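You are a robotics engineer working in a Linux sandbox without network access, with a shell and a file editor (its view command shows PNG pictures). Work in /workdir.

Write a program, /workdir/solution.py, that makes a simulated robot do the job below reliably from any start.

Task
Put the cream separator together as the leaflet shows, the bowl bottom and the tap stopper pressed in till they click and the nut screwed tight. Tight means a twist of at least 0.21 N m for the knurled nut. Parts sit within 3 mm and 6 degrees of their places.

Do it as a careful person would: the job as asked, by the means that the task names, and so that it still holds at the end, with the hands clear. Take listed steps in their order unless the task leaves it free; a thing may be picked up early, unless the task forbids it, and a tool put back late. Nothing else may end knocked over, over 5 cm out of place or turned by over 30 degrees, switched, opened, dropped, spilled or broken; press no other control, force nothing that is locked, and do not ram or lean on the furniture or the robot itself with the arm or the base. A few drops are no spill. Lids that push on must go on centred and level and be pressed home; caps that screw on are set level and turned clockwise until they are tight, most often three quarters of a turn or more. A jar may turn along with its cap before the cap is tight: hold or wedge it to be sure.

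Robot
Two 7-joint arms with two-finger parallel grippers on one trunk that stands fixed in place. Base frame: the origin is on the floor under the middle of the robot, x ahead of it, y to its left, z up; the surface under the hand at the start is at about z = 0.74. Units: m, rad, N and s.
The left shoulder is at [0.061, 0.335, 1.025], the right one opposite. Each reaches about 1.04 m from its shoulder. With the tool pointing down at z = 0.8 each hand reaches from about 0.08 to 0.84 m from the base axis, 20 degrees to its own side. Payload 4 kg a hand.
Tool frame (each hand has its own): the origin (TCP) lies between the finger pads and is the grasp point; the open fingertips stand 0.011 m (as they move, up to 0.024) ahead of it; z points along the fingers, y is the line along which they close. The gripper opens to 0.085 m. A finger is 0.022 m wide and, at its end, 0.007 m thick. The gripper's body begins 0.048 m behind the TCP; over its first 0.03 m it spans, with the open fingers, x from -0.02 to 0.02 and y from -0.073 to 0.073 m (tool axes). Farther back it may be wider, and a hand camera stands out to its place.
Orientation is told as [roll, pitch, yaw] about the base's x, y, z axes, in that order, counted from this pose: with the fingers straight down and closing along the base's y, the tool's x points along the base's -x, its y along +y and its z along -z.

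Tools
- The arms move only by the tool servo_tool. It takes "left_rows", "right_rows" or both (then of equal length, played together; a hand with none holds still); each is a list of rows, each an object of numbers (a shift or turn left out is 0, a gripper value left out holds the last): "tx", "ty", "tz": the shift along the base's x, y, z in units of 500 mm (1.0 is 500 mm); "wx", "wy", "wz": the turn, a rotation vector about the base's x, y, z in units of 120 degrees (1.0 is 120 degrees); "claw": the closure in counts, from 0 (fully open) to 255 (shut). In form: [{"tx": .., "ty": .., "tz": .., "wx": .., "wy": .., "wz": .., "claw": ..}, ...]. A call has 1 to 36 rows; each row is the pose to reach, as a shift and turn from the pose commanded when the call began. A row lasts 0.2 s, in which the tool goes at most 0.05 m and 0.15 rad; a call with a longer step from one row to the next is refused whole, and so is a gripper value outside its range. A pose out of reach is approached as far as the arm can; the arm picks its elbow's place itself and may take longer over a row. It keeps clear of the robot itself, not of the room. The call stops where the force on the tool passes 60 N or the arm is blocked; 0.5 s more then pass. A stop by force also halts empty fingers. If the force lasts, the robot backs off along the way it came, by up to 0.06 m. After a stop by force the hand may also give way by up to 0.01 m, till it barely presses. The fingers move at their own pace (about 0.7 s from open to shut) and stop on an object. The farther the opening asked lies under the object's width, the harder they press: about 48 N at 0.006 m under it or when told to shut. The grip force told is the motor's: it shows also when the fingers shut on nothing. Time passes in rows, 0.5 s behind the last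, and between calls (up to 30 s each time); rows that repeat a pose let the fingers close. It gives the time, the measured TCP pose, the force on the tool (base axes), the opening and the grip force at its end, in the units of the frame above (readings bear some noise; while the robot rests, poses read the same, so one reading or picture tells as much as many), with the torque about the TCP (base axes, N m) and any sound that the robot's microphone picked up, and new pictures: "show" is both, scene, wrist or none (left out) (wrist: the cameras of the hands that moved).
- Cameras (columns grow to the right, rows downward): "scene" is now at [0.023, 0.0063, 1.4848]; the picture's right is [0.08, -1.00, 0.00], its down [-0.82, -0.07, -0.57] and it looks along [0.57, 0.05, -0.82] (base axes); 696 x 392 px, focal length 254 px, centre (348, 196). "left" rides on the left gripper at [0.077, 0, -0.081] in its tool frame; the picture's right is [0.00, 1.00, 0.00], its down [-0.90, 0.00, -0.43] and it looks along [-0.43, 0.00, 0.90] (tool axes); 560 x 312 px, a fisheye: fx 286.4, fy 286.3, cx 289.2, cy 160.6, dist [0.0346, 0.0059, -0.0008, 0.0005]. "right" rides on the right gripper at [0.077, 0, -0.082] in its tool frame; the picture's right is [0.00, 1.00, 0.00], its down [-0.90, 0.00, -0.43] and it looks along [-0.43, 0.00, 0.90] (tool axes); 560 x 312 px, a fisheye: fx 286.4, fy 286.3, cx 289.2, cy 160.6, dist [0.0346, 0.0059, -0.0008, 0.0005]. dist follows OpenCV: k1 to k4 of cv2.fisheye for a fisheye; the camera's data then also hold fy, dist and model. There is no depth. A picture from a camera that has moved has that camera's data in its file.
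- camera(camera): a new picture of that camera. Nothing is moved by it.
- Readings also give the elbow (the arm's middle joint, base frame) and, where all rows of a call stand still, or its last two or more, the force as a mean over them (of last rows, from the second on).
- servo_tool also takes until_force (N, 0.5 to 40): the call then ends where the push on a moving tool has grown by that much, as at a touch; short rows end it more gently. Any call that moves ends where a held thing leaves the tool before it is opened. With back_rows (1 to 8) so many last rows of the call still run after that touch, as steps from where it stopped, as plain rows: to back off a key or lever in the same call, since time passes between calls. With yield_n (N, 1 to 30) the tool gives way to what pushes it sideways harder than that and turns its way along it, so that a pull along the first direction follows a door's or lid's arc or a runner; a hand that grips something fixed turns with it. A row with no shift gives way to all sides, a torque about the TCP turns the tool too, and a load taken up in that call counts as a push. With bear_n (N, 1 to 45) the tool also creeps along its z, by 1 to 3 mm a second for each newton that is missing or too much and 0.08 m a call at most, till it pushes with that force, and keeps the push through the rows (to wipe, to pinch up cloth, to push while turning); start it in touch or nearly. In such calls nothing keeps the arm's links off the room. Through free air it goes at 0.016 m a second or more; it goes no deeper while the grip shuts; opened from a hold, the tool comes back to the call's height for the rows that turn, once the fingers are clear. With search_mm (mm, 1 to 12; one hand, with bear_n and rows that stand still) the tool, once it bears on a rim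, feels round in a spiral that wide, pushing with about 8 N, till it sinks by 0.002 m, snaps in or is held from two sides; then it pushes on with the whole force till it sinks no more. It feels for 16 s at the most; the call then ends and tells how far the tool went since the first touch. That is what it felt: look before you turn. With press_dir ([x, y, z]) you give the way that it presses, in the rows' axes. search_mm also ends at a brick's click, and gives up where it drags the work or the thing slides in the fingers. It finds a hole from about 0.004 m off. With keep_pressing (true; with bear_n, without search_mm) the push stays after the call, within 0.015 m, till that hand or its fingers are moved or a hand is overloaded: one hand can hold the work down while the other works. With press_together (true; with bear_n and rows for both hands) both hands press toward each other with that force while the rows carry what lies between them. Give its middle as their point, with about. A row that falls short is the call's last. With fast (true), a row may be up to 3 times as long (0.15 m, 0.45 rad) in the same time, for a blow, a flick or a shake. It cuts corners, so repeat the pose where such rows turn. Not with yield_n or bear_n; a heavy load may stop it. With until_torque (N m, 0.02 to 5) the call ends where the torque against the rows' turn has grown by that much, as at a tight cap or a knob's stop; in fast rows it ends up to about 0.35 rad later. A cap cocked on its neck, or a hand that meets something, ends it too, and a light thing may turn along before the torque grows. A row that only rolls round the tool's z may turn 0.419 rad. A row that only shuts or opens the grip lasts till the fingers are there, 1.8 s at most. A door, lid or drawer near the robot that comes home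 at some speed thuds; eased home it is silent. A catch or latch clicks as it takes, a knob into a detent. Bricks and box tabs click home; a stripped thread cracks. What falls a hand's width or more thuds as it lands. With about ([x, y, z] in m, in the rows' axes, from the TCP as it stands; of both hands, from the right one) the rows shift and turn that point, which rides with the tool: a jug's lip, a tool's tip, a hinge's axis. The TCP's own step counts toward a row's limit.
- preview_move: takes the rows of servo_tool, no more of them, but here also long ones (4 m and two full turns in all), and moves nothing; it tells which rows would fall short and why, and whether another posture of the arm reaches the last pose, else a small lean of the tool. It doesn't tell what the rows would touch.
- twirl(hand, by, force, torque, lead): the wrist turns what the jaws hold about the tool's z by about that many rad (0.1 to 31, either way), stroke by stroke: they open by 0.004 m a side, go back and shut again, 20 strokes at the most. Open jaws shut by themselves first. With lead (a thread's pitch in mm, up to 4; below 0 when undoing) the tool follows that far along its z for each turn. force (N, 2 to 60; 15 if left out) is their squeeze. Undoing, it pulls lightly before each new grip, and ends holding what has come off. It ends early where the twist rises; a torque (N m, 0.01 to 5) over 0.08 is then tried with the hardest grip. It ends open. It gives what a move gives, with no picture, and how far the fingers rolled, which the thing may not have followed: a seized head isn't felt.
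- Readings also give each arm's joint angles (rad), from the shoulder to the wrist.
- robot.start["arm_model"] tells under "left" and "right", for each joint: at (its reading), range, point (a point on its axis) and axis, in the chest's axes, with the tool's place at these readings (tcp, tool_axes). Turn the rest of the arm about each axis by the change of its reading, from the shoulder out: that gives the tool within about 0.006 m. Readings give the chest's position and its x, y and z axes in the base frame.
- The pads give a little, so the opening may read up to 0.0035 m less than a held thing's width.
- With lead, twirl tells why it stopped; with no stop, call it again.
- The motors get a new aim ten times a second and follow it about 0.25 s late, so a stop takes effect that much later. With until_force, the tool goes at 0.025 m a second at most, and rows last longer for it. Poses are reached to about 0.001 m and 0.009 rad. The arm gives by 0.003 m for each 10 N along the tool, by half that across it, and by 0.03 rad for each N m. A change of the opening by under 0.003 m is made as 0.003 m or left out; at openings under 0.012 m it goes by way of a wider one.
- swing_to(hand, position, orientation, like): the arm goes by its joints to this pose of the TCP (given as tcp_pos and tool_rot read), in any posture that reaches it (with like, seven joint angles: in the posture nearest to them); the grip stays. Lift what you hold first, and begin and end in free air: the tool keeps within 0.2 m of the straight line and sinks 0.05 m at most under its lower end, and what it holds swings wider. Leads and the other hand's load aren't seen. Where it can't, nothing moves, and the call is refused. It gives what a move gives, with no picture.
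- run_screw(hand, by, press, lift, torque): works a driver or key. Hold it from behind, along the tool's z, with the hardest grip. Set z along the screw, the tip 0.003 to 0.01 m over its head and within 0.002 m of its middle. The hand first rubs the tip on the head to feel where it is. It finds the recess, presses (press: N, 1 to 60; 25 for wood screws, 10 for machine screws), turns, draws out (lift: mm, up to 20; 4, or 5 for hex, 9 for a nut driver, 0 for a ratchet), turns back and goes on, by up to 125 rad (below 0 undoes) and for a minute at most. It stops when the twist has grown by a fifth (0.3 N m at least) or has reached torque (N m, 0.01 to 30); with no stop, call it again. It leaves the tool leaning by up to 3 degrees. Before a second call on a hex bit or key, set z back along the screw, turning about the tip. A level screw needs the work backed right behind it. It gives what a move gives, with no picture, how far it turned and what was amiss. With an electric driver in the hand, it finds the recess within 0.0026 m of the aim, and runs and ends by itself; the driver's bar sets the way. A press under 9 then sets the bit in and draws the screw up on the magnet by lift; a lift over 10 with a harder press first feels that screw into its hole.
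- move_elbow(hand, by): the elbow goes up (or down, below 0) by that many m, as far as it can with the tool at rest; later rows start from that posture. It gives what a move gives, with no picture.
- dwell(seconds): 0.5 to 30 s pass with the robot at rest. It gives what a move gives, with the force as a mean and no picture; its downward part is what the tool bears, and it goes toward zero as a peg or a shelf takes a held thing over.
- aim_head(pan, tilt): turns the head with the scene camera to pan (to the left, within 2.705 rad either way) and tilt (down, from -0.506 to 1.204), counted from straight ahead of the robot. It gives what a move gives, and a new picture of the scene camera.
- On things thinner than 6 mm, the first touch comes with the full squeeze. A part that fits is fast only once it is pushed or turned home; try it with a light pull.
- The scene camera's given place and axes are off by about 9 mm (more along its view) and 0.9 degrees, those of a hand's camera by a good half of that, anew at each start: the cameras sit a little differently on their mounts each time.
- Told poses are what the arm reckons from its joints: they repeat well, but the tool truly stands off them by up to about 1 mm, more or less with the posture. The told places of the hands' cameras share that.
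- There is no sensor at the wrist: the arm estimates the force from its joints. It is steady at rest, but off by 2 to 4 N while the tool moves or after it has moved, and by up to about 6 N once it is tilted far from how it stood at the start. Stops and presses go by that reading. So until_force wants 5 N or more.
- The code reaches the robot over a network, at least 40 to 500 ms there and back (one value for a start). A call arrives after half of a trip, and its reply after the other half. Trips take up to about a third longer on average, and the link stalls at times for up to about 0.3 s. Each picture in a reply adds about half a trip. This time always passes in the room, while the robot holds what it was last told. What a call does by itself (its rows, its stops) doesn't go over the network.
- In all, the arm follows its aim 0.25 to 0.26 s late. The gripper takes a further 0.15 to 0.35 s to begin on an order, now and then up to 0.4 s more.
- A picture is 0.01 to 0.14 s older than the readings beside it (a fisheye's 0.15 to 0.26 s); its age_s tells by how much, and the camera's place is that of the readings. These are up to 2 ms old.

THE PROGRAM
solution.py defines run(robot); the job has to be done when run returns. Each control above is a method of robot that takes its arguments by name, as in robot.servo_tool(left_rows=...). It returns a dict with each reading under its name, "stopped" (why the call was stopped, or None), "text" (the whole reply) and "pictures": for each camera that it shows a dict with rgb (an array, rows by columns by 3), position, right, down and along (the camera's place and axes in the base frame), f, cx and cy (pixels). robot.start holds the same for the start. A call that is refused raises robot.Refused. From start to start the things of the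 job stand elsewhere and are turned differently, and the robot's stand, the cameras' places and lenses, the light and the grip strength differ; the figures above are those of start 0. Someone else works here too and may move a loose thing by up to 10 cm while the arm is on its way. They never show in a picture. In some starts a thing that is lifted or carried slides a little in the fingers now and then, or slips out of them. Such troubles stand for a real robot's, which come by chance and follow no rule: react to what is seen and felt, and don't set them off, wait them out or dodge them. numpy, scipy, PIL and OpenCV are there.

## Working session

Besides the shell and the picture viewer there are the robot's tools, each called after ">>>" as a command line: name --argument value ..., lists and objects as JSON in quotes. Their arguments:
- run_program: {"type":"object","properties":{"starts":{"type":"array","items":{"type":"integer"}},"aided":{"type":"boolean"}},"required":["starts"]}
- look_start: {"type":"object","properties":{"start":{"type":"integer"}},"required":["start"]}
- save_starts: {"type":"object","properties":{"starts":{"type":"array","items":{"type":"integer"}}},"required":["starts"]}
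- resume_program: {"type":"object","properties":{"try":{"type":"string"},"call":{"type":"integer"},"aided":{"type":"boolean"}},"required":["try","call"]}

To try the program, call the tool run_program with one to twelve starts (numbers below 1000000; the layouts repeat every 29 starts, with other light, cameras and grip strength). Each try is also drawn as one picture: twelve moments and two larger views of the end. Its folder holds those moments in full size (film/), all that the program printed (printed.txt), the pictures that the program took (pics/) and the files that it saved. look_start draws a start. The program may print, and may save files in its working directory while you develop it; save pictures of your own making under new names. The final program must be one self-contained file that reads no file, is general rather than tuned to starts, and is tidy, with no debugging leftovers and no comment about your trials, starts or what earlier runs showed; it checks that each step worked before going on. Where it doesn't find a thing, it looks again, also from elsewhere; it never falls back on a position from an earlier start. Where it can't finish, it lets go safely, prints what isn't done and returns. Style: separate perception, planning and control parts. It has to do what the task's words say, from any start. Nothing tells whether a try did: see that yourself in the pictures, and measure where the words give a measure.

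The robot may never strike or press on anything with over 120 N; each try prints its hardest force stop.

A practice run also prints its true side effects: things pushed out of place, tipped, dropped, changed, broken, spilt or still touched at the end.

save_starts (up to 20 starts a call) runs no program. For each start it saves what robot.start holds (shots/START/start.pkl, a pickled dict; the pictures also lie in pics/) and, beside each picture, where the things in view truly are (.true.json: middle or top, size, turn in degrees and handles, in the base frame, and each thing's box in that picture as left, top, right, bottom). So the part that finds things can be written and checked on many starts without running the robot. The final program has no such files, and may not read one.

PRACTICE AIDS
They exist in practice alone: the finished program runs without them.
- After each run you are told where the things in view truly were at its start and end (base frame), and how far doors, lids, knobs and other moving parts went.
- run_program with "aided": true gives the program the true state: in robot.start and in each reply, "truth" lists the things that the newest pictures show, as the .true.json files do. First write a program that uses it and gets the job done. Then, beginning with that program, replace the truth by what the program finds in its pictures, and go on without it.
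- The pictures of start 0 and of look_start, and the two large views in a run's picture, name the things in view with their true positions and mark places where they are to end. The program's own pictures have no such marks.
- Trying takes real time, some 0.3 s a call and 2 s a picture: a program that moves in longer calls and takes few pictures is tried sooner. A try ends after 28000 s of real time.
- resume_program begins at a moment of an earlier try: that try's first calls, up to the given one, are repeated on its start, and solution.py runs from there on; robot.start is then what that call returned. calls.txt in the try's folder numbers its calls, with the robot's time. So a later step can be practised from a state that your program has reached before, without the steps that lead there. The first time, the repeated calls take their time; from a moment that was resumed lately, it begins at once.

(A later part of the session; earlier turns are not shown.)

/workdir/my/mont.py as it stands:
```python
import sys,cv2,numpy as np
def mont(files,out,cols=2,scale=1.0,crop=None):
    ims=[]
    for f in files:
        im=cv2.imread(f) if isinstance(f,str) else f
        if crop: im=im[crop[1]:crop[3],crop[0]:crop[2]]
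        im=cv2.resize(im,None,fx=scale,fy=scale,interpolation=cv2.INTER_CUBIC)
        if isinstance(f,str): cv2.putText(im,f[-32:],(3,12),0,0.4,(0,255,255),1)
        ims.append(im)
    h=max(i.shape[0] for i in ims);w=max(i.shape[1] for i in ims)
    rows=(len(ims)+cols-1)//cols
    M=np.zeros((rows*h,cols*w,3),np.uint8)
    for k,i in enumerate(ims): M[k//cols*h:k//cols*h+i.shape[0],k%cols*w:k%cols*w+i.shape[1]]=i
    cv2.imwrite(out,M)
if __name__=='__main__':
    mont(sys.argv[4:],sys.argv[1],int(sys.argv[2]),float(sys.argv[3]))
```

```bash
cd /workdir; cat src/d_tracking.py src/d_search.py
```

```text
# ======================================================================================
# Perception: keeping track of the parts
# ======================================================================================

PLAIN = 0.62  # the score from which no better fit is looked for
FAIR = 0.48  # the score from which a part is gripped without a second look
SURE = 0.42  # the score from which a fit counts as a find
CHANCE = 0.34  # the score that a wrong fit may reach in clutter
BOARD_PLACES = {"cone disc": [(*peg, 21.5) for peg in DISC_PEGS], "necked disc": [(*NECKED_PEG, 21.5)],
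                "rubber ring": [(44, -90, 20)]}
RESTING_TILTS = {  # in the order in which the parts are searched for: the most telling first
    "milk tank": (0,), "skim milk spout": (0,), "cream spout": (0,), "float chamber": (0,), "bowl hood": (0, 12),
    "milk distributor": (0, 20), "milk float": (0,), "tap stopper": (87, 78, 99), "bowl bottom": (111, 117, 105),
    "knurled nut": (0,), "necked disc": (0,), "rubber ring": (0,), "cone disc": (0,)}


def all_tilts(name):
    return range(0, 91 if name == "rubber ring" else 181, 10 if SHAPES[name].radius > 0.045 else 15)


def alike(a, b, distance, angle):
    return a.name == b.name and np.linalg.norm(a.centre - b.centre) < distance and angle_between(
        a.pose.axis, b.pose.axis) < angle


def fit_resting(thing, views, others, spread=3 * MM):
    """Fits a part that lies somewhere: level on the table or the board, if the views allow that."""
    free = judge(fit(thing, views, stiffness(spread, 20 * spread), others=others), views, others)
    floors = TABLE + MM * np.array([0, 10, *(z for *_, z in BOARD_PLACES.get(thing.name, ()))])
    floor = floors[np.abs(floors - free.pose.p[2]).argmin()]
    if free.pose.tilt > 8 * DEG or abs(floor - free.pose.p[2]) > 4 * MM:
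        return free
    flat = thing.at(Pose([*free.pose.p[:2], floor], turn_z(free.pose.yaw)))
    flat = fit(flat, views, stiffness((spread, spread, 0.2 * MM), (0.002, 0.002, 0.1)), (4, 3, 2, 2), others)
    return flat if judge(flat, views, others).score > 0.92 * free.score else free


def fit_fallen(thing, views, others):
    """Fits a part that may lie in any way: near its first estimate, or the other way up."""
    poses = [thing.pose]
    if thing.shape.symmetric and thing.name != "rubber ring":
        poses.append(thing.pose.turned(turn(np.pi * thing.pose.R[:, 0]), thing.centre))
    starts = [pose.raised(rise * MM) for pose in poses for rise in (0, -6, 6)]
    rough = [fit(thing.at(pose), views, stiffness(6 * MM, 0.15), (12, 8, 6), others) for pose in starts]
    fits = [fit_resting(found, views, others) for found in rough]
    for found in fits:
        sunk = TABLE - found.pose.place(found.shape.hull)[:, 2].min()
        found.score -= 0.07 * max(sunk / MM - 2, 0)
    return max(fits, key=lambda found: found.score)


def fit_tipped(thing, views, others):
    """Fits a part that is where it was, but may have been tipped there."""
    fits = [fit_resting(thing, views, others)]
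    for tilt, side in itertools.product((15, 30), range(0, 360, 60)):
        start = thing.at(thing.pose.turned(turn(level(side * DEG) * tilt * DEG), thing.centre))
        fits.append(fit_resting(fit(start, views, stiffness(6 * MM, 0.15), (12, 8, 6), others), views, others))
    return max(fits, key=lambda found: found.score + 0.1 * (found is fits[0]))


def fit_upright(thing, views, others):
    """Finds a part that stands upright at the height of its seat, but may be off to a side."""
    prior = stiffness((2 * MM, 2 * MM, 0.3 * MM), (0.003, 0.003, 0.1))
    return judge(fit(thing, views, prior, (9, 6, 4, 3, 2, 2), others), views, others)


def fit_held(grasped, view, others):
    """Finds a part in the fingers: where it was grasped or, if the view says so, where it has slid to.

    A part that is gripped by its wall may also have swivelled about the grip.
    Poses are taken and given in the tool's frame. Returns the part and whether it has slid.
    """
    tool = view.tool
    expected = grasped.at(tool @ grasped.pose)
    down = -UP + tool.R[:, 1] * tool.R[2, 1]
    edge_count = edge_support(expected, [view], others)[1] + 5
    wall = expected.pose.p - grasped.pose.p[1] * tool.R[:, 1]
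    swivel = 0.08 * np.r_[np.cross(expected.pose.axis, expected.centre - wall), expected.pose.axis]

    def attempt(pose, shift, pivot, reaches):
        prior = stiffness((shift, 0.5 * MM, shift), (0.03, pivot, 0.02), tool.R, tool.p - expected.centre)
        prior = np.linalg.inv(np.linalg.inv(prior) + np.outer(swivel, swivel))
        thing = fit(grasped.at(pose), [view], prior, reaches, others)
        found, total = edge_support(thing, [view], others)
        thing.score = CHANCE + (found - CHANCE * (total + 5)) / edge_count
        return thing

    def slipped(slide, pivot):
        guess = expected.pose.turned(turn(tool.R[:, 1] * pivot * DEG), tool.p).shifted(slide * MM * down)
        thing = attempt(guess, 2 * MM, 0.08, (10, 7, 5, 3, 2, 2))
        thing.score -= min(0.004 * slide + 0.002 * abs(pivot), 0.1)
        return thing

    best = steady = attempt(expected.pose, 0.35 * MM, 0.015, (7, 5, 3, 2, 2))
    for slides, pivots in (((0, 4, 8), (0, -9, 9, -20, 20)), ((0, 7, 14, 22), (0, -30, 30, -45, 45, -60, 60))):
        rival = max((slipped(*pair) for pair in itertools.product(slides, pivots)), key=lambda thing: thing.score)
        if rival.score > max(steady.score + 0.1, best.score, CHANCE):
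            best = rival
        if best.score > SURE:
            break
    best.pose = tool.inverse() @ best.pose
    return best, best is not steady


def fit_seated(thing, views, others):
    """Finds a part that was put on its seat: there, or caught somewhere above or beside it."""
    shifts = [rise * UP for rise in (0, -4, 4, 8, 12, 17)] + [6 * level(angle) + 2 * UP for angle in range(6)]
    best = None
    for shift in shifts:
        found = fit(thing.at(thing.pose.shifted(shift * MM)), views, stiffness(2 * MM, 0.05), others=others)
        judge(found, views, others).score -= 0.05 * shift.any()
        best = found if best is None or found.score > best.score else best
    if not best.shape.symmetric and pipe_score(best, views, others) < CHANCE:
        turned = with_pipe(best, views, others)
        best = judge(turned, views, others) if pipe_score(turned, views, others) > SURE else best
    return best


def fit_pipe(spout, views, others):
    """Finds the pipe of a spout that is on its seat: where it belongs or, if not there, anywhere around."""
    others, fits = [*others, Thing(spout.name, spout.shape.body, spout.pose)], []
    for angles, doubt in ((range(-8, 9, 4), 0.0), (range(12, 349, 4), 0.1)):
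        for angle in angles:
            pipe = Thing(spout.name, spout.shape.pipe, spout.pose @ Pose(R=turn_z(angle * DEG)))
            prior = stiffness(0.8 * MM, (0.01, 0.01, 0.1), pivot=pipe.pose.p - pipe.centre)
            fits.append(judge(fit(pipe, views, prior, others=others), views, others))
            fits[-1].score -= doubt
        if max(found.score for found in fits) > SURE:
            break
    return max(fits, key=lambda found: found.score)


class Scene:
    """The fixtures and the parts, as they were last seen.

    Parts are `loose`, `mounted`, or `missing` from where they were. `misses` are where fingers closed on nothing.
    """

    def __init__(self, base, views):
        self.base, self.table = base, table_top(views)
        flat = stiffness((0.02, 0.02, MM), (0.001, 0.001, 0.1))
        board = fit(find_fixture("board", views, np.arange(0, 360, 4) * DEG), views, flat, (8, 5, 3), [base],
                    by_colour=True)
        self.board = fit(board, views, flat, (3, 2, 2), [base])
        self.leaflet = find_fixture("leaflet", views, np.arange(-46, 47, 2) * DEG)
        self.loose, self.mounted, self.missing, self.misses = [], [], [], []
        for name, places in BOARD_PLACES.items():
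            for place in places:
                expected = Thing(name, SHAPES[name], Pose(self.board.pose.place(np.multiply(place, MM))))
                found = fit_resting(expected, views, [base], 2 * MM)
                self.loose += [found] * (found.score > CHANCE)
        for name, tilts in RESTING_TILTS.items():
            if sum(thing.name == name for thing in self.loose) < len(BOARD_PLACES.get(name, [name])):
                found = self.search(name, views, OpenGround, self.table, tilts)
                if found and found.score > SURE:
                    self.loose.append(fit_resting(found, views, self.around(found)))

    @property
    def things(self):
        return [self.base, self.board, self.leaflet, *self.mounted, *self.loose]

    def around(self, thing):
        """What may hide the thing. The board lies under the parts and hides none of them."""
        return [other for other in self.things if other is not thing and other is not self.board
                and np.linalg.norm(other.centre - thing.centre) < other.shape.radius + thing.shape.radius + 0.15]

    def is_new(self, thing):
        return not (any(alike(thing, other, 2.5 * MM, 10 * DEG) for other in self.things)
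                    or sum(alike(thing, other, 5 * MM, 15 * DEG) for other in self.misses) > 1)

    def search(self, name, views, ground, region, tilts):
        """The likeliest pose of a part in a region, on one kind of ground, or None."""
        return search(name, views, self.things, ground(views, self.things, region), tilts, self.is_new)

    def bears_out(self, thing, views):
        """Whether the views show the thing by edges that no other thing explains."""
        others = self.around(thing)
        fresh = judge(thing.at(thing.pose), [without_edges(view, others) for view in views], others)
        return min(thing.score, 1.25 * fresh.score) > SURE and self.is_new(thing)

    def confirm(self, thing, views, latest):
        """Brings a loose thing's pose up to date. It counts as missing if the latest views show that it has gone."""
        others = self.around(thing)
        joint = fit_resting(thing, views, others)
        for found in (joint, fit(joint, latest, stiffness(1.5 * MM, 0.02), (8, 6, 4, 3, 2, 2), others)):
            borne_out, visible = edge_support(found, latest, others)
            if borne_out > CHANCE * (visible + 5):
                thing.pose, thing.score = found.pose, joint.score
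                return
        if visible > 40 * len(latest):
            self.lose(thing)

    def lose(self, thing):
        self.loose.remove(thing)
        self.missing.append(thing)


# ======================================================================================
# Perception: finding things on the table
# ======================================================================================

TABLE = 0.74
CELL = 3 * MM
GRID = np.stack(np.mgrid[0.2:1.15:CELL, -0.8:0.8:CELL], -1)
MARGIN = 40

STENCILS = {  # colour, height, weight, and a patch's middle and half sizes (mm)
    "base": [(RED, 96, 2.0, (0, 0, 43, 43)), (RED, 96, -1.0, (0, 0, 80, 80)), (STEEL, 96, 0.5, (0, 0, 6, 6)),
             (WOOD, 78, 0.5, (111, 48, 22, 7)), (WOOD, 78, -0.5, (111, 48, 35, 30)),
             *((RED, 10, 0.15, (x, y, 9, 9)) for x in (-62, 62) for y in (-57, 57))],
    "board": [(WOOD, 10, 2.0, (0, 0, 172, 130)), (TEAL, 10, -3.0, (0, 0, 172, 130)), (TEAL, 10, 3.0, (0, 0, 195, 153)),
              (BLUE, 30, 0.1, (*NECKED_PEG, 18, 18))],
    "leaflet": [(WHITE, 0, 1.0, (40, 0, 40, 210)), (TEAL, 0, -1.0, (20, 0, 20, 210)), (TEAL, 0, 0.7, (-15, 0, 15, 210)),
                (TEAL, 0, 0.2, (10, 230, 20, 15)), (TEAL, 0, 0.2, (10, -230, 20, 15))],
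}


def cell_of(points):
    """Row and column of the map under the points."""
    return tuple(np.clip(np.round((points[:, :2] - GRID[0, 0]) / CELL).astype(int), 0, np.array(GRID.shape[:2]) - 1).T)


def near_cells(point, radius):
    return np.linalg.norm(GRID - point[:2], axis=2) < radius


def plan_view(views, layers, height, unseen=0.0):
    """A map of the table from above: each view's layer, taken to lie at a height over the table."""
    points = np.dstack([GRID, np.full(GRID.shape[:2], TABLE + height)])
    total, weight = np.zeros((2, *GRID.shape[:2]), np.float32)
    for view, layer in zip(views, layers):
        index = view.index(view.project(points))
        share = view.open_mask[index] * unit(view.camera.p - points)[..., 2] ** 6
        total += share * layer[index]
        weight += share
    return (total + 1e-3 * unseen) / (weight + 1e-3)


def find_fixture(name, views, yaws):
    """Lays the fixture's stencil over maps of the colours, and returns it where it fits best."""
    maps = {key: plan_view(views, [view.colours[key[0]] for view in views], key[1] * MM)[::2, ::2]
            for key in {entry[:2] for entry in STENCILS[name]}}
    size = int(np.ceil((np.linalg.norm(SHAPES[name].hull[:, :2], axis=1).max() + 0.04) / (2 * CELL)))
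    offsets = np.stack(np.mgrid[-size:size + 1, -size:size + 1], -1) * 2 * CELL / MM
    best = Thing(name, SHAPES[name], Pose(), -np.inf)
    for yaw in yaws:
        local, kernels = offsets @ turn_z(yaw)[:2, :2], dict.fromkeys(maps, 0)
        for colour, height, weight, patch in STENCILS[name]:
            inside = np.clip((patch[2:] - np.abs(local - patch[:2])).min(-1) / 6 + 0.5, 0, 1)
            kernels[colour, height] += weight * inside / inside.sum()
        score = sum(cv2.filter2D(maps[key], -1, kernels[key], borderType=cv2.BORDER_CONSTANT) for key in maps)
        if score.max() > best.score:
            best.pose = Pose([*GRID[::2, ::2].reshape(-1, 2)[score.argmax()], TABLE], turn_z(yaw))
            best.score = float(score.max())
    return best


def table_top(views):
    """Which cells of the map lie on the table."""
    teal = plan_view(views, [view.colours[TEAL] for view in views], 0.0) > 0.6
    teal = cv2.morphologyEx(teal.astype(np.uint8), cv2.MORPH_OPEN, np.ones((5, 5), np.uint8))
    _, labels, stats, _ = cv2.connectedComponentsWithStats(cv2.dilate(teal, np.ones((15, 15), np.uint8)))
    cells = cv2.findNonZero(teal * (labels == 1 + stats[1:, cv2.CC_STAT_AREA].argmax()))
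    return cv2.erode(cv2.fillConvexPoly(np.zeros_like(teal), cv2.convexHull(cells), 1), None, iterations=5) > 0


def outline(view, pose, solid):
    pixels = view.project(pose.place(solid.corners(15 * MM)))
    return np.round(cv2.convexHull(pixels.astype(np.float32))).astype(np.int32)


def unexplained(view, known):
    """The view without the known things, and how much each pixel looks like a part on the table or board."""
    covered, board = np.zeros((2, *view.size[::-1]), np.uint8)
    for thing in known:
        for solid in thing.shape.solids:
            slab = thing.name == "board" and solid in thing.shape.seen
            cv2.fillConvexPoly(board if slab else covered, outline(view, thing.pose, solid), 1)
    ground = np.maximum(view.colours[TEAL], view.colours[WOOD] * cv2.dilate(board, None, iterations=2))
    busy = np.sort(view.edge_maps[::2], axis=0)[-2:].mean(0) * (cv2.morphologyEx(
        board, cv2.MORPH_GRADIENT, None, iterations=4) == 0)
    hidden = cv2.dilate(covered | ~view.open_mask, None, iterations=2) > 0
    return view.masked(hidden), np.maximum(1 - ground, np.clip(3 * busy - 0.6, 0, 1))


def without_edges(view, known):
    """The view without the edges of the known things."""
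    eye, told = view.camera.p, np.zeros(view.size[::-1], np.uint8)
    for thing in known:
        points, tangents, *_ = thing.shape.edges(thing.pose.local(eye), 3 * MM)
        points, along = thing.pose.place(points), tangents @ thing.pose.R.T * max(2 * MM, thing.shape.radius / 25)
        seen = ~hidden_by([other for other in known if other is not thing], points, eye)
        strokes = view.project(np.stack([points - along, points + along], 1)[seen])
        cv2.polylines(told, list(np.round(strokes).astype(np.int32)), False, 1, 3)
    return view.masked(told > 0)


def colour_support(thing, views, others=()):
    """The share of the thing's visible skin that has its colour in the views."""
    found = total = 0.0
    for view in views:
        points, colour = thing.shape.visible_skin(thing.pose.local(view.camera.p))
        points = thing.pose.place(points)
        pixels = view.project(points)
        seen = view.shows(pixels) & ~hidden_by(others, points, view.camera.p)
        found += view.colours[(colour, *view.index(pixels))][seen].sum(dtype=float)
        total += seen.sum()
    return found / (total + 2)


def merit(edges, colour):
    return edges * (0.4 + 0.6 * np.minimum(colour / 0.5, 1))


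def rate_places(shape, R, places, views):
    """How well the shape, turned by R, fits the views with its centre at each of some nearby places."""
    sums, middle = np.zeros((4, len(places))), places.mean(0)
    pose = Pose(middle - R @ shape.centre, R)
    for view in views:
        eye = pose.local(view.camera.p)
        points, tangents, _, weight, _ = shape.edges(eye, 2.5 * shape.spacing)
        skin, colour = shape.visible_skin(eye, 24)
        points, skin = pose.place(points), pose.place(skin)
        along = view.project(points + MM * tangents @ R.T) - view.project(points)
        direction = np.round(np.arctan2(-along[:, 0], along[:, 1]) / np.pi * DIRECTIONS).astype(int) % DIRECTIONS
        for k, (spots, layers, layer, share) in enumerate(((points, view.edge_maps, direction, weight),
                                                           (skin, view.colours, colour, 1.0))):
            index = view.index(view.project(spots + (places - middle)[:, None]))
            seen = view.open_mask[index] * share
            sums[2 * k] += (layers[(layer, *index)] * seen).sum(1)
            sums[2 * k + 1] += seen.sum(1) + 0.2 * np.sum(share * np.ones(len(spots)))
    return merit(sums[0] / (sums[1] + 1e-9), sums[2] / (sums[3] + 1e-9))


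def orientations(shape, tilts):
    for tilt in tilts:
        count = max(1, round(2 * np.pi * min(shape.radius, 0.07) * np.sin(tilt * DEG) / (7 * MM)))
        for yaw in np.arange(count) * 2 * np.pi / count:
            yield turn_z(yaw) @ turn_y(tilt * DEG)


def best_views(views, point, radius, count):
    """The numbers of the views that show most of the surroundings of a point, and from steeply above."""
    around = point + 0.7 * radius * np.array([level(angle) for angle in range(6)])
    worth = [(view.shows(view.project(around)).mean() + 1e-3) * unit(view.camera.p - point)[2] ** 3
             / np.linalg.norm(view.camera.p - point) for view in views]
    return [k for k in np.argsort(worth)[::-1][:count] if worth[k] >= 0.15 * max(worth)]


def judge(thing, views, others):
    """Scores the thing by how well the views bear it out."""
    found, total = edge_support(thing, views, others)
    thing.score = float(merit(found / (total + 5), colour_support(thing, views, others)))
    return thing


def clashes(thing, others, depth=9 * MM):
    near = [o for o in others if np.linalg.norm(o.centre - thing.centre) < o.shape.radius + thing.shape.radius]
    hull = thing.pose.place(thing.shape.hull)
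    return hull[:, 2].min() < TABLE - depth or any(other.distance(hull).min() < -depth for other in near)


def underside(shape, R):
    """The cells that the turned shape covers, counted from its centre, and how far it reaches down in each."""
    points = (shape.dense - shape.centre) @ R.T
    points = points[np.argsort(points[:, 2])]
    cells = np.round(points[:, :2] * 0.9 / CELL).astype(int)
    _, lowest = np.unique(cells @ (1000, 1), return_index=True)
    return cells[lowest], -points[lowest, 2]


class OpenGround:
    """Where a part may lie on the table or the board: wherever the views show something unexplained."""

    def __init__(self, views, known, region):
        self.views, odd = zip(*(unexplained(view, known) for view in views))
        clutter = cv2.GaussianBlur(plan_view(self.views, odd, 12 * MM, unseen=0.4), (0, 0), 1)
        clutter = cv2.morphologyEx(clutter, cv2.MORPH_OPEN, None)
        self.region, self.clutter = region, np.pad(clutter, MARGIN)
        self.clearance = cv2.distanceTransform((clutter < 0.6).astype(np.uint8), cv2.DIST_L2, 3) * CELL

    def places(self, shape, R):
        cells = np.argwhere(self.region & (self.clearance < 0.7 * shape.radius))
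        footprint, depth = underside(shape, R)
        spots = cells[:, None] + footprint[::len(footprint) // 60 + 1] + MARGIN
        seeds = GRID[tuple(cells[self.clutter[spots[..., 0], spots[..., 1]].mean(1) > 0.6].T)]
        return np.vstack([np.c_[seeds, np.full(len(seeds), TABLE + floor + depth.max())] for floor in (0, 10 * MM)])


class Ledges:
    """Where a part may lie on, in or half under the known things."""

    def __init__(self, views, known, region):
        self.views = [without_edges(view, known) for view in views]
        top, taken = np.full(GRID.shape[:2], TABLE), np.zeros(GRID.shape[:2], np.uint8)
        for thing in known:
            if thing.name != "leaflet":
                points = thing.pose.place(thing.shape.dense)
                np.maximum.at(top, cell_of(points), points[:, 2])
                taken[cell_of(points)] |= thing.name != "board"
        cells = np.argwhere(region & (cv2.dilate(taken, None, iterations=3) > 0))
        self.cells, self.top = cells[cells.sum(1) % 2 == 0], np.pad(top, MARGIN, constant_values=TABLE)

    def places(self, shape, R):
        footprint, depth = underside(shape, R)
        some = slice(None, None, len(footprint) // 400 + 1)
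        spots = self.cells[:, None] + footprint[some] + MARGIN
        resting = (self.top[spots[..., 0], spots[..., 1]] + depth[some]).max(1)
        seeds, low = GRID[tuple(self.cells.T)], TABLE + 10 * MM + depth.max()
        beneath = (resting > low + 0.03) & (shape.radius < 0.04)
        return np.vstack([np.c_[seeds, resting], np.c_[seeds, np.full(len(seeds), low)][beneath]])


def pipe_score(thing, views, others):
    return judge(Thing(thing.name, thing.shape.pipe, thing.pose), views, [*others, thing]).score


def with_pipe(thing, views, others):
    """The thing, turned about its own axis to where the views show its pipe."""
    poses = [thing.pose @ Pose(R=turn_z(angle)) for angle in np.arange(0, 360, 6) * DEG]
    poses.sort(key=lambda pose: -colour_support(Thing(thing.name, thing.shape.pipe, pose), views, others))
    fits = [fit(thing.at(pose), views, stiffness(3 * MM, 0.06), others=others) for pose in poses[:6]]
    return max(fits, key=lambda found: pipe_score(found, views, others))


def search(name, views, known, ground, tilts, is_new):
    """The best candidate for a loose part, tried in the given tilts at the places that the ground allows."""
    shape, hits, found, tried = SHAPES[name].body, [], [], []
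    for R in orientations(shape, tilts):
        places = ground.places(shape, R)
        while len(places):
            in_tile = (np.abs(places - places[0] - (0.04, 0, 0)) < (0.06, 0.06, 0.05)).all(1)
            tile, places = places[in_tile], places[~in_tile]
            near = [ground.views[k] for k in best_views(ground.views, tile.mean(0), shape.radius, 3)]
            rating = rate_places(shape, R, tile, near)
            hits.append((rating.max(), Pose(tile[rating.argmax()] - R @ shape.centre, R)))
    for _, pose in sorted(hits, key=lambda hit: -hit[0]):
        thing = Thing(name, shape, pose)
        twins = [other for other in tried if np.linalg.norm(thing.centre - other.centre) < 0.03]
        if len(tried) < 16 and len(twins) < 8 and sum(
                angle_between(pose.axis, twin.pose.axis) < 30 * DEG for twin in twins) < 3:
            tried.append(thing)
            chosen = best_views(ground.views, thing.centre, shape.radius, 4)
            near = [views[k] for k in chosen]
            thing = fit(thing, near, stiffness(6 * MM, 0.15), others=known)
            if is_new(thing) and not clashes(thing, known):
                fresh = judge(thing, [ground.views[k] for k in chosen], known).score
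                judge(thing, near, known).score = min(thing.score, 1.25 * fresh)
                found.append((thing, near))
    if not found:
        return None
    thing, near = max(found, key=lambda pair: pair[0].score)
    if shape is not SHAPES[name]:
        thing.pose = with_pipe(Thing(name, SHAPES[name], thing.pose), near, known).pose
    return Thing(name, SHAPES[name], thing.pose, thing.score)
```

```bash
cd /workdir/my; cat fv.py; cat dv.py; ls ../runs/033_start2051/pics | head -40; grep -n "search tap stopper\|search bowl bottom" ../runs/0{19,20,27,29,33}_*/log.txt | awk -F: '$2<200' | cut -c1-150
```

```text
from dv import *
import json
def fits(run):
    F,M=pickle.load(open(f'/workdir/runs/{run}/fits.pkl','rb'));M={h:Pose(*M[h]) for h in M}
    I={f[1]['n']:f[1] for f in F if f[0]=='view'}
    files=sorted(glob.glob(f'/workdir/runs/{run}/pics/*.png'),key=lambda f:int(f.split('/')[-1].split('_')[0]));files=dict(zip(sorted(I),[f for f in files if not f.split('/')[-1].startswith('000')]))
    def view(n):
        i=I[n];f=files[n]
        v=View({**i['pic'],'rgb':cv2.imread(f)[...,::-1]},Pose(*i['tool']),M[i['hand']],i['gap']);v.name=str(n);v.info=i;v.hand=i['hand'];return v
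    return [(f[0],f[1],Thing(f[2][0],SHAPES[f[2][0]],Pose(f[2][1],f[2][2]),f[2][3])) for f in F if f[0] not in('view','plan') and f[2]],view,I
if __name__=='__main__':
    run=sys.argv[1];F,view,I=fits(run);ims=[]
    for a in sys.argv[3:]:
        n=int(a.rstrip('rf'));n=min(I,key=lambda k:abs(k-n-0.6));v=view(n);T=[t for k,ns,t in F if n==ns[-1]]
        if a[-1]=='f' or not T: ims.append(draw(v,T,1));continue
        t=min(T,key=lambda t:np.linalg.norm(t.centre-v.tool.p))
        ims.append(draw(v,[] if a[-1]=='r' else [t],crop=(t.centre,t.shape.radius*1.15),text=f'{n} {t.name} {t.score:.2f}',size=420))
    mont(ims,'/workdir/my/a.png',int(sys.argv[2]))
import sys,pickle,glob,time;sys.path.insert(0,'/workdir/my')
import sol;from sol import *
from mont import mont
np.set_printoptions(precision=3,suppress=True,linewidth=170)
R0=np.diag([-1.,1.,-1.])
def rpy2R(r): return Rotation.from_euler('xyz',r).as_matrix()@R0
def nominal():
    a=np.array([-0.4305,0,0.9026]);a/=np.linalg.norm(a);r=np.array([0,1.,0]);return Pose([0.0768,0,-0.0815],np.c_[r,np.cross(a,r),a])
def oldviews(run,mounts,src='tcp'):
    out=[]
    for f in sorted(glob.glob(f'/workdir/runs/{run}/v_*.pkl')):
        d=pickle.load(open(f,'rb'));h=d['cam']
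        if h=='scene':continue
        p=d['pic'];tool=Pose(d[h+'_tcp_pos'],rpy2R(d[h+'_tool_rot']))
        if src!='tcp':
            M=np.c_[p['right'],p['down'],p['along']];u,_,w=np.linalg.svd(M);t2=Pose(p['position'],u@w)@nominal().inverse()
            tool=t2 if src=='cam' else Pose(tool.p,t2.R)
        v=View(p,tool,mounts[h],d[h+'_finger_gap']);v.hand=h;v.name=f.split('/')[-1][2:-4];v.d=d;out.append(v)
    return out
def draw(v,things,scale=2,crop=None,others=(),text=None,size=None):
    im=np.clip(v.rgb[...,::-1],0,255).astype(np.uint8)
    x0=y0=0
    if crop is not None:
        c=v.project(crop[0]);r=int(np.clip(crop[1]/np.linalg.norm(crop[0]-v.camera.p)*286,15,156))
        x0=int(np.clip(c[0]-r,0,560-2*r));y0=int(np.clip(c[1]-r,0,312-2*r));im=im[y0:y0+2*r,x0:x0+2*r]
        scale=(size or 400)/(2*r)
    im=cv2.resize(im,None,fx=scale,fy=scale,interpolation=cv2.INTER_CUBIC)
    for t in things:
        P,_,_,w,_=t.shape.edges(t.pose.local(v.camera.p));P=t.pose.place(P)
        for u,k in zip(v.project(P),w):
            q=((u-[x0,y0]+0.5)*scale-0.5)
            cv2.circle(im,(int(round(q[0])),int(round(q[1]))),1 if scale>1.5 else 0,(0,255,0) if k==1 else (255,0,255),-1)
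    cv2.putText(im,text or getattr(v,'name',''),(3,12),0,0.45,(0,255,255),1)
    return im
def load(run):
    """survey/calib views of a run"""
    f=glob.glob(f'/workdir/runs/{run}/views.pkl')[0]
    D=pickle.load(open(f,'rb'));mounts={};V=[]
    for d in D:
        m=mounts.setdefault(d['hand'],Pose(*d['mount']))
        v=View(d['pic'],Pose(*d['tool']),m,d['gap']);v.hand=d['hand'];v.name=d['tag'];v.truth=d.get('truth');V.append(v)
    return V,mounts
def findbase(v):
    X,Y=np.mgrid[0.4:0.8:0.002,-0.25:0.25:0.002];im=v.sample(v.project(np.dstack([X,Y,0*X+0.836])))
    red=((im[...,0]>1.3*im[...,1])&(im[...,0]>1.3*im[...,2])&(im[...,1]<1.3*im[...,2]+10)).astype(np.float32)
    y,x=np.mgrid[-40:41,-40:41];rr=np.hypot(x,y)*0.002;k=(rr<0.061)*1.0-((rr>0.064)&(rr<0.074))*1.0
    sc=cv2.filter2D(red,-1,k.astype(np.float32));i=sc.argmax();return np.array([X.flat[i],Y.flat[i],0.74])
def truth(V):
    d={}
    for v in V:
        for t in v.truth or []: d[(t['name'],tuple(t['centre']))]=t
    return list(d.values())
def calibrated(run):
    V,m=load(run)
    for h in HANDS:
        vs=[v for v in V if v.hand==h and v.name=='calib']
        T=[Thing('base',SHAPES['base'],Pose(findbase(vs[0]),turn_z(-np.pi/2)))]
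        calibrate(m[h],vs,T,[stiffness([.02,.02,.002],[.002,.002,.1])],[vs[0],vs[1]])
    return V,m,T[0]
def plane(v,pose,xr,yr,res=0.001,grid=0.02):
    """picture of the plane z=0 of pose; x up, y left"""
    X,Y=np.meshgrid(np.arange(xr[1],xr[0],-res),np.arange(yr[1],yr[0],-res),indexing='ij')
    im=np.clip(v.sample(v.project(pose.place(np.dstack([X,Y,0*X]))))[...,::-1],0,255).astype(np.uint8).copy()
    for x in np.arange(np.ceil(xr[0]/grid),xr[1]/grid)*grid:
        r=int(round((xr[1]-x)/res));im[r:r+1,::3]=(0,0,0);cv2.putText(im,'%d'%round(x*1000),(0,r),0,0.35,(255,255,0),1)
    for y in np.arange(np.ceil(yr[0]/grid),yr[1]/grid)*grid:
        c=int(round((yr[1]-y)/res));im[::3,c:c+1]=(0,0,0);cv2.putText(im,'%d'%round(y*1000),(c,10),0,0.35,(255,255,0),1)
    return im
def saved(run):
    V,m=load(run);T,M=pickle.load(open(f'/workdir/my/scenes/{run}.pkl','rb'))
    for h in m: m[h].p,m[h].R=M[h]
    return V,m,[Thing(n,SHAPES[n],Pose(p,R)) for n,p,R in T]
000_left.json
000_left.png
000_right.json
000_right.png
000_scene.json
000_scene.png
009_left.json
009_left.png
013_left.json
013_left.png
016_left.json
016_left.png
020_left.json
020_left.png
025_right.json
025_right.png
029_right.json
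029_right.png
032_right.json
032_right.png
036_right.json
036_right.png
042_left.json
042_left.png
046_left.json
046_left.png
049_left.json
049_left.png
053_left.json
053_left.png
056_left.json
056_left.png
060_left.json
060_left.png
068_right.json
068_right.png
072_right.json
072_right.png
075_right.json
075_right.png
../runs/019_start13/log.txt:62:   search tap stopper OpenGround 8s s0.84 c[ 689.5 -458.2  760.3] t87
../runs/019_start13/log.txt:63:   search bowl bottom OpenGround 23s s0.57 c[ 561.7 -575.9  762.1] t111
../runs/019_start13/log.txt:134:   search tap stopper OpenGround 3s s0.82 c[ 689.3 -458.5  761.4] t86
../runs/019_start15/log.txt:62:   search tap stopper OpenGround 11s s0.83 c[ 722.  -219.5  758. ] t83
../runs/019_start15/log.txt:63:   search bowl bottom OpenGround 26s s0.65 c[716.2 -62.6 760.8] t111
../runs/019_start16/log.txt:62:   search tap stopper OpenGround 11s s0.84 c[ 414.6 -383.5  751.6] t86
../runs/019_start16/log.txt:63:   search bowl bottom OpenGround 26s s0.58 c[469.1 -14.4 761.3] t111
../runs/019_start16/log.txt:104:   search bowl bottom OpenGround 6s s0.64 c[456.6 -25.5 760.6] t110
../runs/019_start17/log.txt:62:   search tap stopper OpenGround 8s s0.85 c[ 455.4 -531.2  754. ] t85
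../runs/019_start17/log.txt:63:   search bowl bottom OpenGround 27s s0.54 c[703.7 -71.9 759.9] t111
../runs/019_start17/log.txt:93:   search bowl bottom OpenGround 4s s0.49 c[707.  -72.  759.7] t111
../runs/019_start17/log.txt:94:   search bowl bottom OpenGround 14s s0.49 c[707.  -72.1 759.8] t111
../runs/019_start17/log.txt:157:   search bowl bottom OpenGround 3s s0.59 c[703.2 -72.8 760.9] t111
../runs/019_start17/log.txt:158:   search bowl bottom OpenGround 7s s0.59 c[703.1 -72.8 760.9] t111
../runs/019_start17/log.txt:191:   search bowl bottom OpenGround 4s s0.49 c[707.5 -72.3 759.4] t110
../runs/019_start17/log.txt:192:   search bowl bottom OpenGround 12s s0.50 c[707.5 -72.3 759.6] t110
../runs/019_start18/log.txt:62:   search tap stopper OpenGround 9s s0.79 c[ 711.2 -166.7  760.3] t85
../runs/019_start18/log.txt:63:   search bowl bottom OpenGround 23s s0.56 c[819.9 -24.5 762.5] t111
../runs/019_start19/log.txt:62:   search tap stopper OpenGround 13s s0.88 c[685.  -54.6 749.9] t86
../runs/019_start19/log.txt:63:   search bowl bottom OpenGround 27s s0.64 c[ 776.1 -329.5  761.9] t110
../runs/019_start20/log.txt:62:   search tap stopper OpenGround 9s s0.67 c[590.9 -84.3 755.5] t95
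../runs/019_start20/log.txt:63:   search bowl bottom OpenGround 25s s0.49 c[727.1  25.3 760.5] t111
../runs/019_start20/log.txt:88:   search bowl bottom OpenGround 6s s0.54 c[728.   24.9 763.4] t114
../runs/019_start20/log.txt:89:   search bowl bottom OpenGround 19s s0.55 c[728.   24.8 763.8] t115
../runs/019_start20/log.txt:136:   search bowl bottom OpenGround 1s s0.52 c[727.3  25.5 764.6] t112
../runs/019_start20/log.txt:137:   search bowl bottom OpenGround 4s s0.51 c[728.6  27.8 761.7] t115
../runs/019_start20/log.txt:167:   search bowl bottom OpenGround 2s s0.55 c[727.7  24.9 761.4] t113
../runs/019_start20/log.txt:168:   search bowl bottom OpenGround 4s s0.55 c[727.6  24.8 761.7] t113
../runs/019_start20/log.txt:197:   search bowl bottom OpenGround 2s s0.52 c[727.4  26.4 762.3] t113
../runs/019_start20/log.txt:198:   search bowl bottom OpenGround 4s s0.52 c[728.6  27.1 761.8] t114
../runs/019_start21/log.txt:62:   search tap stopper OpenGround 8s s0.68 c[ 374.8 -415.3  759.1] t78
../runs/019_start21/log.txt:63:   search bowl bottom OpenGround 24s s0.61 c[ 739.6 -240.9  766.8] t104
../runs/020_start15/log.txt:62:   search tap stopper OpenGround 12s s0.83 c[ 721.9 -219.6  758.6] t83
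../runs/020_start15/log.txt:63:   search bowl bottom OpenGround 29s s0.63 c[716.  -62.1 760.5] t111
../runs/020_start15/log.txt:104:   search bowl bottom OpenGround 5s s0.32 c[657.7 215.1 759. ] t118
../runs/020_start15/log.txt:105:   search bowl bottom OpenGround 17s s0.75 c[635.6 235.6 786.3] t0
../runs/020_start16/log.txt:62:   search tap stopper OpenGround 12s s0.85 c[ 414.7 -383.7  751.4] t85
../runs/020_start16/log.txt:63:   search bowl bottom OpenGround 30s s0.57 c[468.8 -13.9 760.9] t111
../runs/020_start20/log.txt:62:   search tap stopper OpenGround 9s s0.66 c[591.1 -83.8 756.1] t96
../runs/020_start20/log.txt:63:   search bowl bottom OpenGround 26s s0.47 c[726.3  25.9 760.9] t111
../runs/020_start21/log.txt:62:   search tap stopper OpenGround 8s s0.68 c[ 375.2 -416.2  761.2] t77
../runs/020_start21/log.txt:63:   search bowl bottom OpenGround 26s s0.59 c[ 739.7 -241.7  767.1] t104
../runs/020_start22/log.txt:62:   search tap stopper OpenGround 10s s0.78 c[ 657.8 -279.3  756.3] t96
../runs/020_start22/log.txt:63:   search bowl bottom OpenGround 27s s0.68 c[ 625.  -411.   767.1] t104
../runs/020_start23/log.txt:62:   search tap stopper OpenGround 10s s0.85 c[778.6   8.8 750.9] t92
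../runs/020_start23/log.txt:63:   search bowl bottom OpenGround 27s s0.65 c[ 578.1 -132.6  767.7] t104
../runs/020_start24/log.txt:62:   search tap stopper OpenGround 10s s0.78 c[672.5 -98.2 760.4] t85
../runs/020_start24/log.txt:63:   search bowl bottom OpenGround 21s s0.72 c[ 475.4 -356.   762.1] t111
../runs/020_start3/log.txt:62:   search tap stopper OpenGround 9s s0.89 c[ 676.3 -470.5  750.9] t86
../runs/020_start3/log.txt:63:   search bowl bottom OpenGround 22s s0.67 c[ 609.  -123.6  761.7] t111
../runs/027_start10/log.txt:62:   search tap stopper OpenGround 10s s0.77 c[ 381.4 -538.4  760.5] t98
../runs/027_start10/log.txt:63:   search bowl bottom OpenGround 25s s0.57 c[ 705.2 -220.6  760.2] t111
../runs/027_start11/log.txt:62:   search tap stopper OpenGround 9s s0.85 c[ 695.3 -442.8  751.2] t86
../runs/027_start11/log.txt:63:   search bowl bottom OpenGround 26s s0.45 c[ 572.8 -123.9  765.1] t118
../runs/027_start25/log.txt:62:   search tap stopper OpenGround 9s s0.85 c[ 785.8 -148.1  749.4] t86
../runs/027_start25/log.txt:63:   search bowl bottom OpenGround 23s s0.37 c[ 478.7 -405.3  762.2] t111
../runs/027_start25/log.txt:88:   search bowl bottom OpenGround 21s s0.55 c[ 478.6 -404.7  762.2] t111
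../runs/027_start25/log.txt:89:   search bowl bottom OpenGround 68s s0.55 c[ 477.7 -403.6  762.4] t111
../runs/027_start26/log.txt:62:   search tap stopper OpenGround 10s s0.83 c[ 554.2 -469.4  756.1] t88
../runs/027_start26/log.txt:63:   search bowl bottom OpenGround 29s s0.63 c[ 552.  -139.8  761.8] t111
../runs/027_start27/log.txt:62:   search tap stopper OpenGround 23s s0.90 c[ 744.6 -406.1  750.6] t86
../runs/027_start27/log.txt:63:   search bowl bottom OpenGround 39s s0.68 c[633.2 -91.4 760.2] t110
../runs/027_start28/log.txt:62:   search tap stopper OpenGround 9s s0.83 c[ 444.  -427.4  752.4] t85
../runs/027_start28/log.txt:63:   search bowl bottom OpenGround 26s s0.63 c[ 699.5 -169.7  767.4] t104
../runs/027_start6/log.txt:62:   search tap stopper OpenGround 12s s0.80 c[ 702.3 -251.5  750.4] t87
../runs/027_start6/log.txt:63:   search bowl bottom OpenGround 27s s0.53 c[ 490.9 -127.9  761.7] t111
../runs/027_start9/log.txt:62:   search tap stopper OpenGround 9s s0.86 c[ 570.7 -483.7  753.1] t86
../runs/027_start9/log.txt:63:   search bowl bottom OpenGround 25s s0.57 c[ 649.4 -130.9  767. ] t118
../runs/027_start9/log.txt:102:   search bowl bottom OpenGround 8s s0.24 c[392.6  99.9 758.8] t121
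../runs/027_start9/log.txt:103:   search bowl bottom OpenGround 24s s0.60 c[400.8  79.6 786.8] t1
../runs/029_start2031/log.txt:62:   search tap stopper OpenGround 11s s0.82 c[ 803.2 -531.   755.2] t96
../runs/029_start2031/log.txt:63:   search bowl bottom OpenGround 21s s0.60 c[498.5 -69.3 762.2] t110
../runs/029_start2031/log.txt:104:   search bowl bottom OpenGround 8s s0.30 c[ 595.2 -205.5  756.9] t112
../runs/029_start2031/log.txt:105:   search bowl bottom OpenGround 26s s0.64 c[ 545.8 -194.9  788.3] t2
../runs/029_start2032/log.txt:62:   search tap stopper OpenGround 58s s0.85 c[ 680.4 -128.3  755.5] t80
../runs/029_start2032/log.txt:63:   search bowl bottom OpenGround 80s s0.53 c[528.7 -56.6 765.7] t118
../runs/029_start2032/log.txt:108:   search bowl bottom OpenGround 33s s0.26 c[ 265.3 -537.   764.5] t119
../runs/029_start2032/log.txt:109:   search bowl bottom OpenGround 132s s0.58 c[ 443.1 -526.4  785.5] t0
../runs/029_start2034/log.txt:62:   search tap stopper OpenGround 8s s0.75 c[ 758.9 -277.1  755.8] t93
../runs/029_start2034/log.txt:63:   search bowl bottom OpenGround 25s s0.58 c[ 819.9 -501.2  762.9] t111
../runs/029_start2037/log.txt:62:   search tap stopper OpenGround 17s s0.78 c[ 676.  -360.4  760.5] t86
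../runs/029_start2037/log.txt:63:   search bowl bottom OpenGround 30s s0.53 c[ 510.6 -122.   766.7] t119
../runs/029_start2042/log.txt:62:   search tap stopper OpenGround 8s s0.85 c[ 829.5 -366.5  750.3] t86
../runs/029_start2042/log.txt:63:   search bowl bottom OpenGround 19s s0.65 c[500.6 -49.6 762.3] t111
../runs/029_start2042/log.txt:120:   search bowl bottom OpenGround 7s s0.30 c[568.  -29.2 759.9] t107
../runs/029_start2042/log.txt:121:   search bowl bottom OpenGround 24s s0.71 c[526.9 -52.8 785.2] t1
../runs/029_start2043/log.txt:62:   search tap stopper OpenGround 7s s0.84 c[ 689.2 -458.1  760.4] t87
../runs/029_start2043/log.txt:63:   search bowl bottom OpenGround 22s s0.46 c[ 561.3 -574.8  763.8] t111
../runs/029_start2044/log.txt:62:   search tap stopper OpenGround 8s s0.83 c[ 612.7 -436.   756.8] t79
../runs/029_start2044/log.txt:63:   search bowl bottom OpenGround 18s s0.60 c[549.5  24.6 762.1] t111
../runs/029_start2045/log.txt:62:   search tap stopper OpenGround 10s s0.80 c[ 721.6 -219.5  758.6] t82
../runs/029_start2045/log.txt:63:   search bowl bottom OpenGround 26s s0.56 c[715.4 -64.  761. ] t113
../runs/029_start2045/log.txt:106:   search bowl bottom OpenGround 5s s0.28 c[685.9 224.  761.3] t107
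../runs/029_start2045/log.txt:107:   search bowl bottom OpenGround 17s s0.68 c[636.5 233.9 788.2] t1
../runs/029_start2046/log.txt:62:   search tap stopper OpenGround 12s s0.87 c[ 414.3 -382.5  752.3] t87
../runs/029_start2046/log.txt:63:   search bowl bottom OpenGround 27s s0.68 c[468.6 -13.2 762. ] t111
../runs/029_start2047/log.txt:62:   search tap stopper OpenGround 14s s0.87 c[ 457.2 -533.9  752. ] t86
../runs/029_start2047/log.txt:63:   search bowl bottom OpenGround 31s s0.61 c[704.3 -72.5 761.2] t111
../runs/029_start2048/log.txt:62:   search tap stopper OpenGround 8s s0.73 c[ 710.8 -165.5  761.8] t86
../runs/029_start2048/log.txt:63:   search bowl bottom OpenGround 24s s0.55 c[818.2 -22.6 761.5] t109
../runs/029_start2049/log.txt:62:   search tap stopper OpenGround 10s s0.87 c[684.7 -54.8 751.2] t85
../runs/029_start2049/log.txt:63:   search bowl bottom OpenGround 25s s0.62 c[ 776.4 -328.5  761.6] t111
../runs/029_start2049/log.txt:104:   search tap stopper OpenGround 3s s0.87 c[ 512.4 -479.   750.4] t87
../runs/033_start2050/log.txt:62:   search tap stopper OpenGround 9s s0.71 c[591.  -86.1 754.3] t92
../runs/033_start2050/log.txt:63:   search bowl bottom OpenGround 22s s0.59 c[726.3  25.3 761.6] t111
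../runs/033_start2051/log.txt:62:   search tap stopper OpenGround 19s s0.46 c[ 744.4 -241.   765.7] t76
../runs/033_start2051/log.txt:63:   search bowl bottom OpenGround 32s s0.54 c[ 415.9 -420.5  760.6] t109
../runs/033_start2051/log.txt:135:   search bowl bottom OpenGround 5s s0.34 c[ 420.7 -420.9  768.4] t113
../runs/033_start2051/log.txt:136:   search bowl bottom OpenGround 13s s0.34 c[ 413.  -414.7  772.1] t96
../runs/033_start2051/log.txt:143:   search bowl bottom Ledges 12s s0.25 c[ 421.9 -405.6  777.1] t113
../runs/033_start2051/log.txt:144:   search bowl bottom Ledges 46s s0.33 c[ 413.5 -415.4  777.4] t96
../runs/033_start2051/log.txt:176:   search bowl bottom OpenGround 26s s0.51 c[ 414.9 -422.6  764. ] t104
../runs/033_start2051/log.txt:177:   search bowl bottom OpenGround 91s s0.54 c[ 413.7 -421.7  759.4] t104
../runs/033_start2051/log.txt:184:   search bowl bottom Ledges 80s s0.45 c[ 420.7 -413.4  786.7] t104
../runs/033_start2051/log.txt:185:   search bowl bottom Ledges 311s s0.43 c[ 422.3 -423.2  793.4] t104
../runs/033_start2051/log.txt:197:   search bowl bottom OpenGround 1s None
../runs/033_start2051/log.txt:198:   search bowl bottom OpenGround 1s None
../runs/033_start2051/log.txt:199:   search bowl bottom Ledges 5s s0.19 c[600.7  27.8 776.5] t107
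../runs/033_start2052/log.txt:62:   search tap stopper OpenGround 9s s0.82 c[ 657.2 -279.3  757.3] t95
../runs/033_start2052/log.txt:63:   search bowl bottom OpenGround 22s s0.70 c[ 625.2 -410.5  769.1] t104
../runs/033_start2053/log.txt:62:   search tap stopper OpenGround 10s s0.82 c[787.4  -7.5 747.5] t85
../runs/033_start2053/log.txt:63:   search bowl bottom OpenGround 24s s0.66 c[ 577.5 -133.   765.8] t104
../runs/033_start2054/log.txt:62:   search tap stopper OpenGround 12s s0.70 c[671.6 -98.5 759.3] t86
../runs/033_start2054/log.txt:63:   search bowl bottom OpenGround 21s s0.49 c[ 473.8 -356.   760.5] t110
../runs/033_start2055/log.txt:62:   search tap stopper OpenGround 8s s0.82 c[ 786.5 -147.4  749.3] t85
../runs/033_start2055/log.txt:63:   search bowl bottom OpenGround 24s s0.53 c[ 477.3 -402.9  763.2] t111
../runs/033_start2059/log.txt:62:   search tap stopper OpenGround 10s s0.82 c[ 663.5 -434.3  757.5] t96
../runs/033_start2059/log.txt:63:   search bowl bottom OpenGround 27s s0.53 c[412.9 -60.1 761.4] t112
../runs/033_start2062/log.txt:62:   search tap stopper OpenGround 9s s0.82 c[ 677.3 -471.8  751.4] t87
../runs/033_start2062/log.txt:63:   search bowl bottom OpenGround 19s s0.57 c[ 609.4 -124.4  761. ] t112
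../runs/033_start2062/log.txt:100:   search bowl bottom OpenGround 7s s0.36 c[ 607.7 -104.8  759.4] t117
../runs/033_start2062/log.txt:101:   search bowl bottom OpenGround 22s s0.79 c[ 590.3 -128.8  786. ] t0
../runs/033_start2064/log.txt:62:   search tap stopper OpenGround 13s s0.88 c[ 673.2 -399.8  755.4] t79
../runs/033_start2064/log.txt:63:   search bowl bottom OpenGround 24s s0.57 c[683.3 -18.3 762. ] t111
../runs/033_start2064/log.txt:94:   search bowl bottom OpenGround 3s s0.64 c[690.4  -8.  762.3] t110
../runs/033_start2067/log.txt:62:   search tap stopper OpenGround 14s s0.90 c[646.4 -51.8 750.1] t86
../runs/033_start2067/log.txt:63:   search bowl bottom OpenGround 27s s0.70 c[472.3 -74.7 768. ] t117
../runs/033_start2068/log.txt:62:   search tap stopper OpenGround 11s s0.82 c[ 568.2 -484.3  752.4] t85
../runs/033_start2068/log.txt:63:   search bowl bottom OpenGround 27s s0.55 c[ 649.  -131.2  765. ] t118
../runs/033_start2068/log.txt:104:   search bowl bottom OpenGround 8s s0.25 c[387.5 123.4 761.5] t120
../runs/033_start2068/log.txt:105:   search bowl bottom OpenGround 25s s0.61 c[395.7  92.3 789.4] t2
../runs/033_start2071/log.txt:62:   search tap stopper OpenGround 9s s0.86 c[ 828.5 -366.1  751.8] t86
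../runs/033_start2071/log.txt:63:   search bowl bottom OpenGround 19s s0.65 c[500.4 -51.  762.1] t111
```

```bash
cd /workdir/my; python - <<'E'
import cv2,glob
from mont import mont
P='/workdir/runs/033_start2051/pics/'
fs=sorted(glob.glob(P+'*.png'))
ims=[cv2.resize(cv2.imread(P+f),None,fx=1.5,fy=1.5) for f in ('025_right.png','029_right.png','032_right.png','036_right.png')]
mont(ims,'a.png',2)
E
```

```text
(no output)
```

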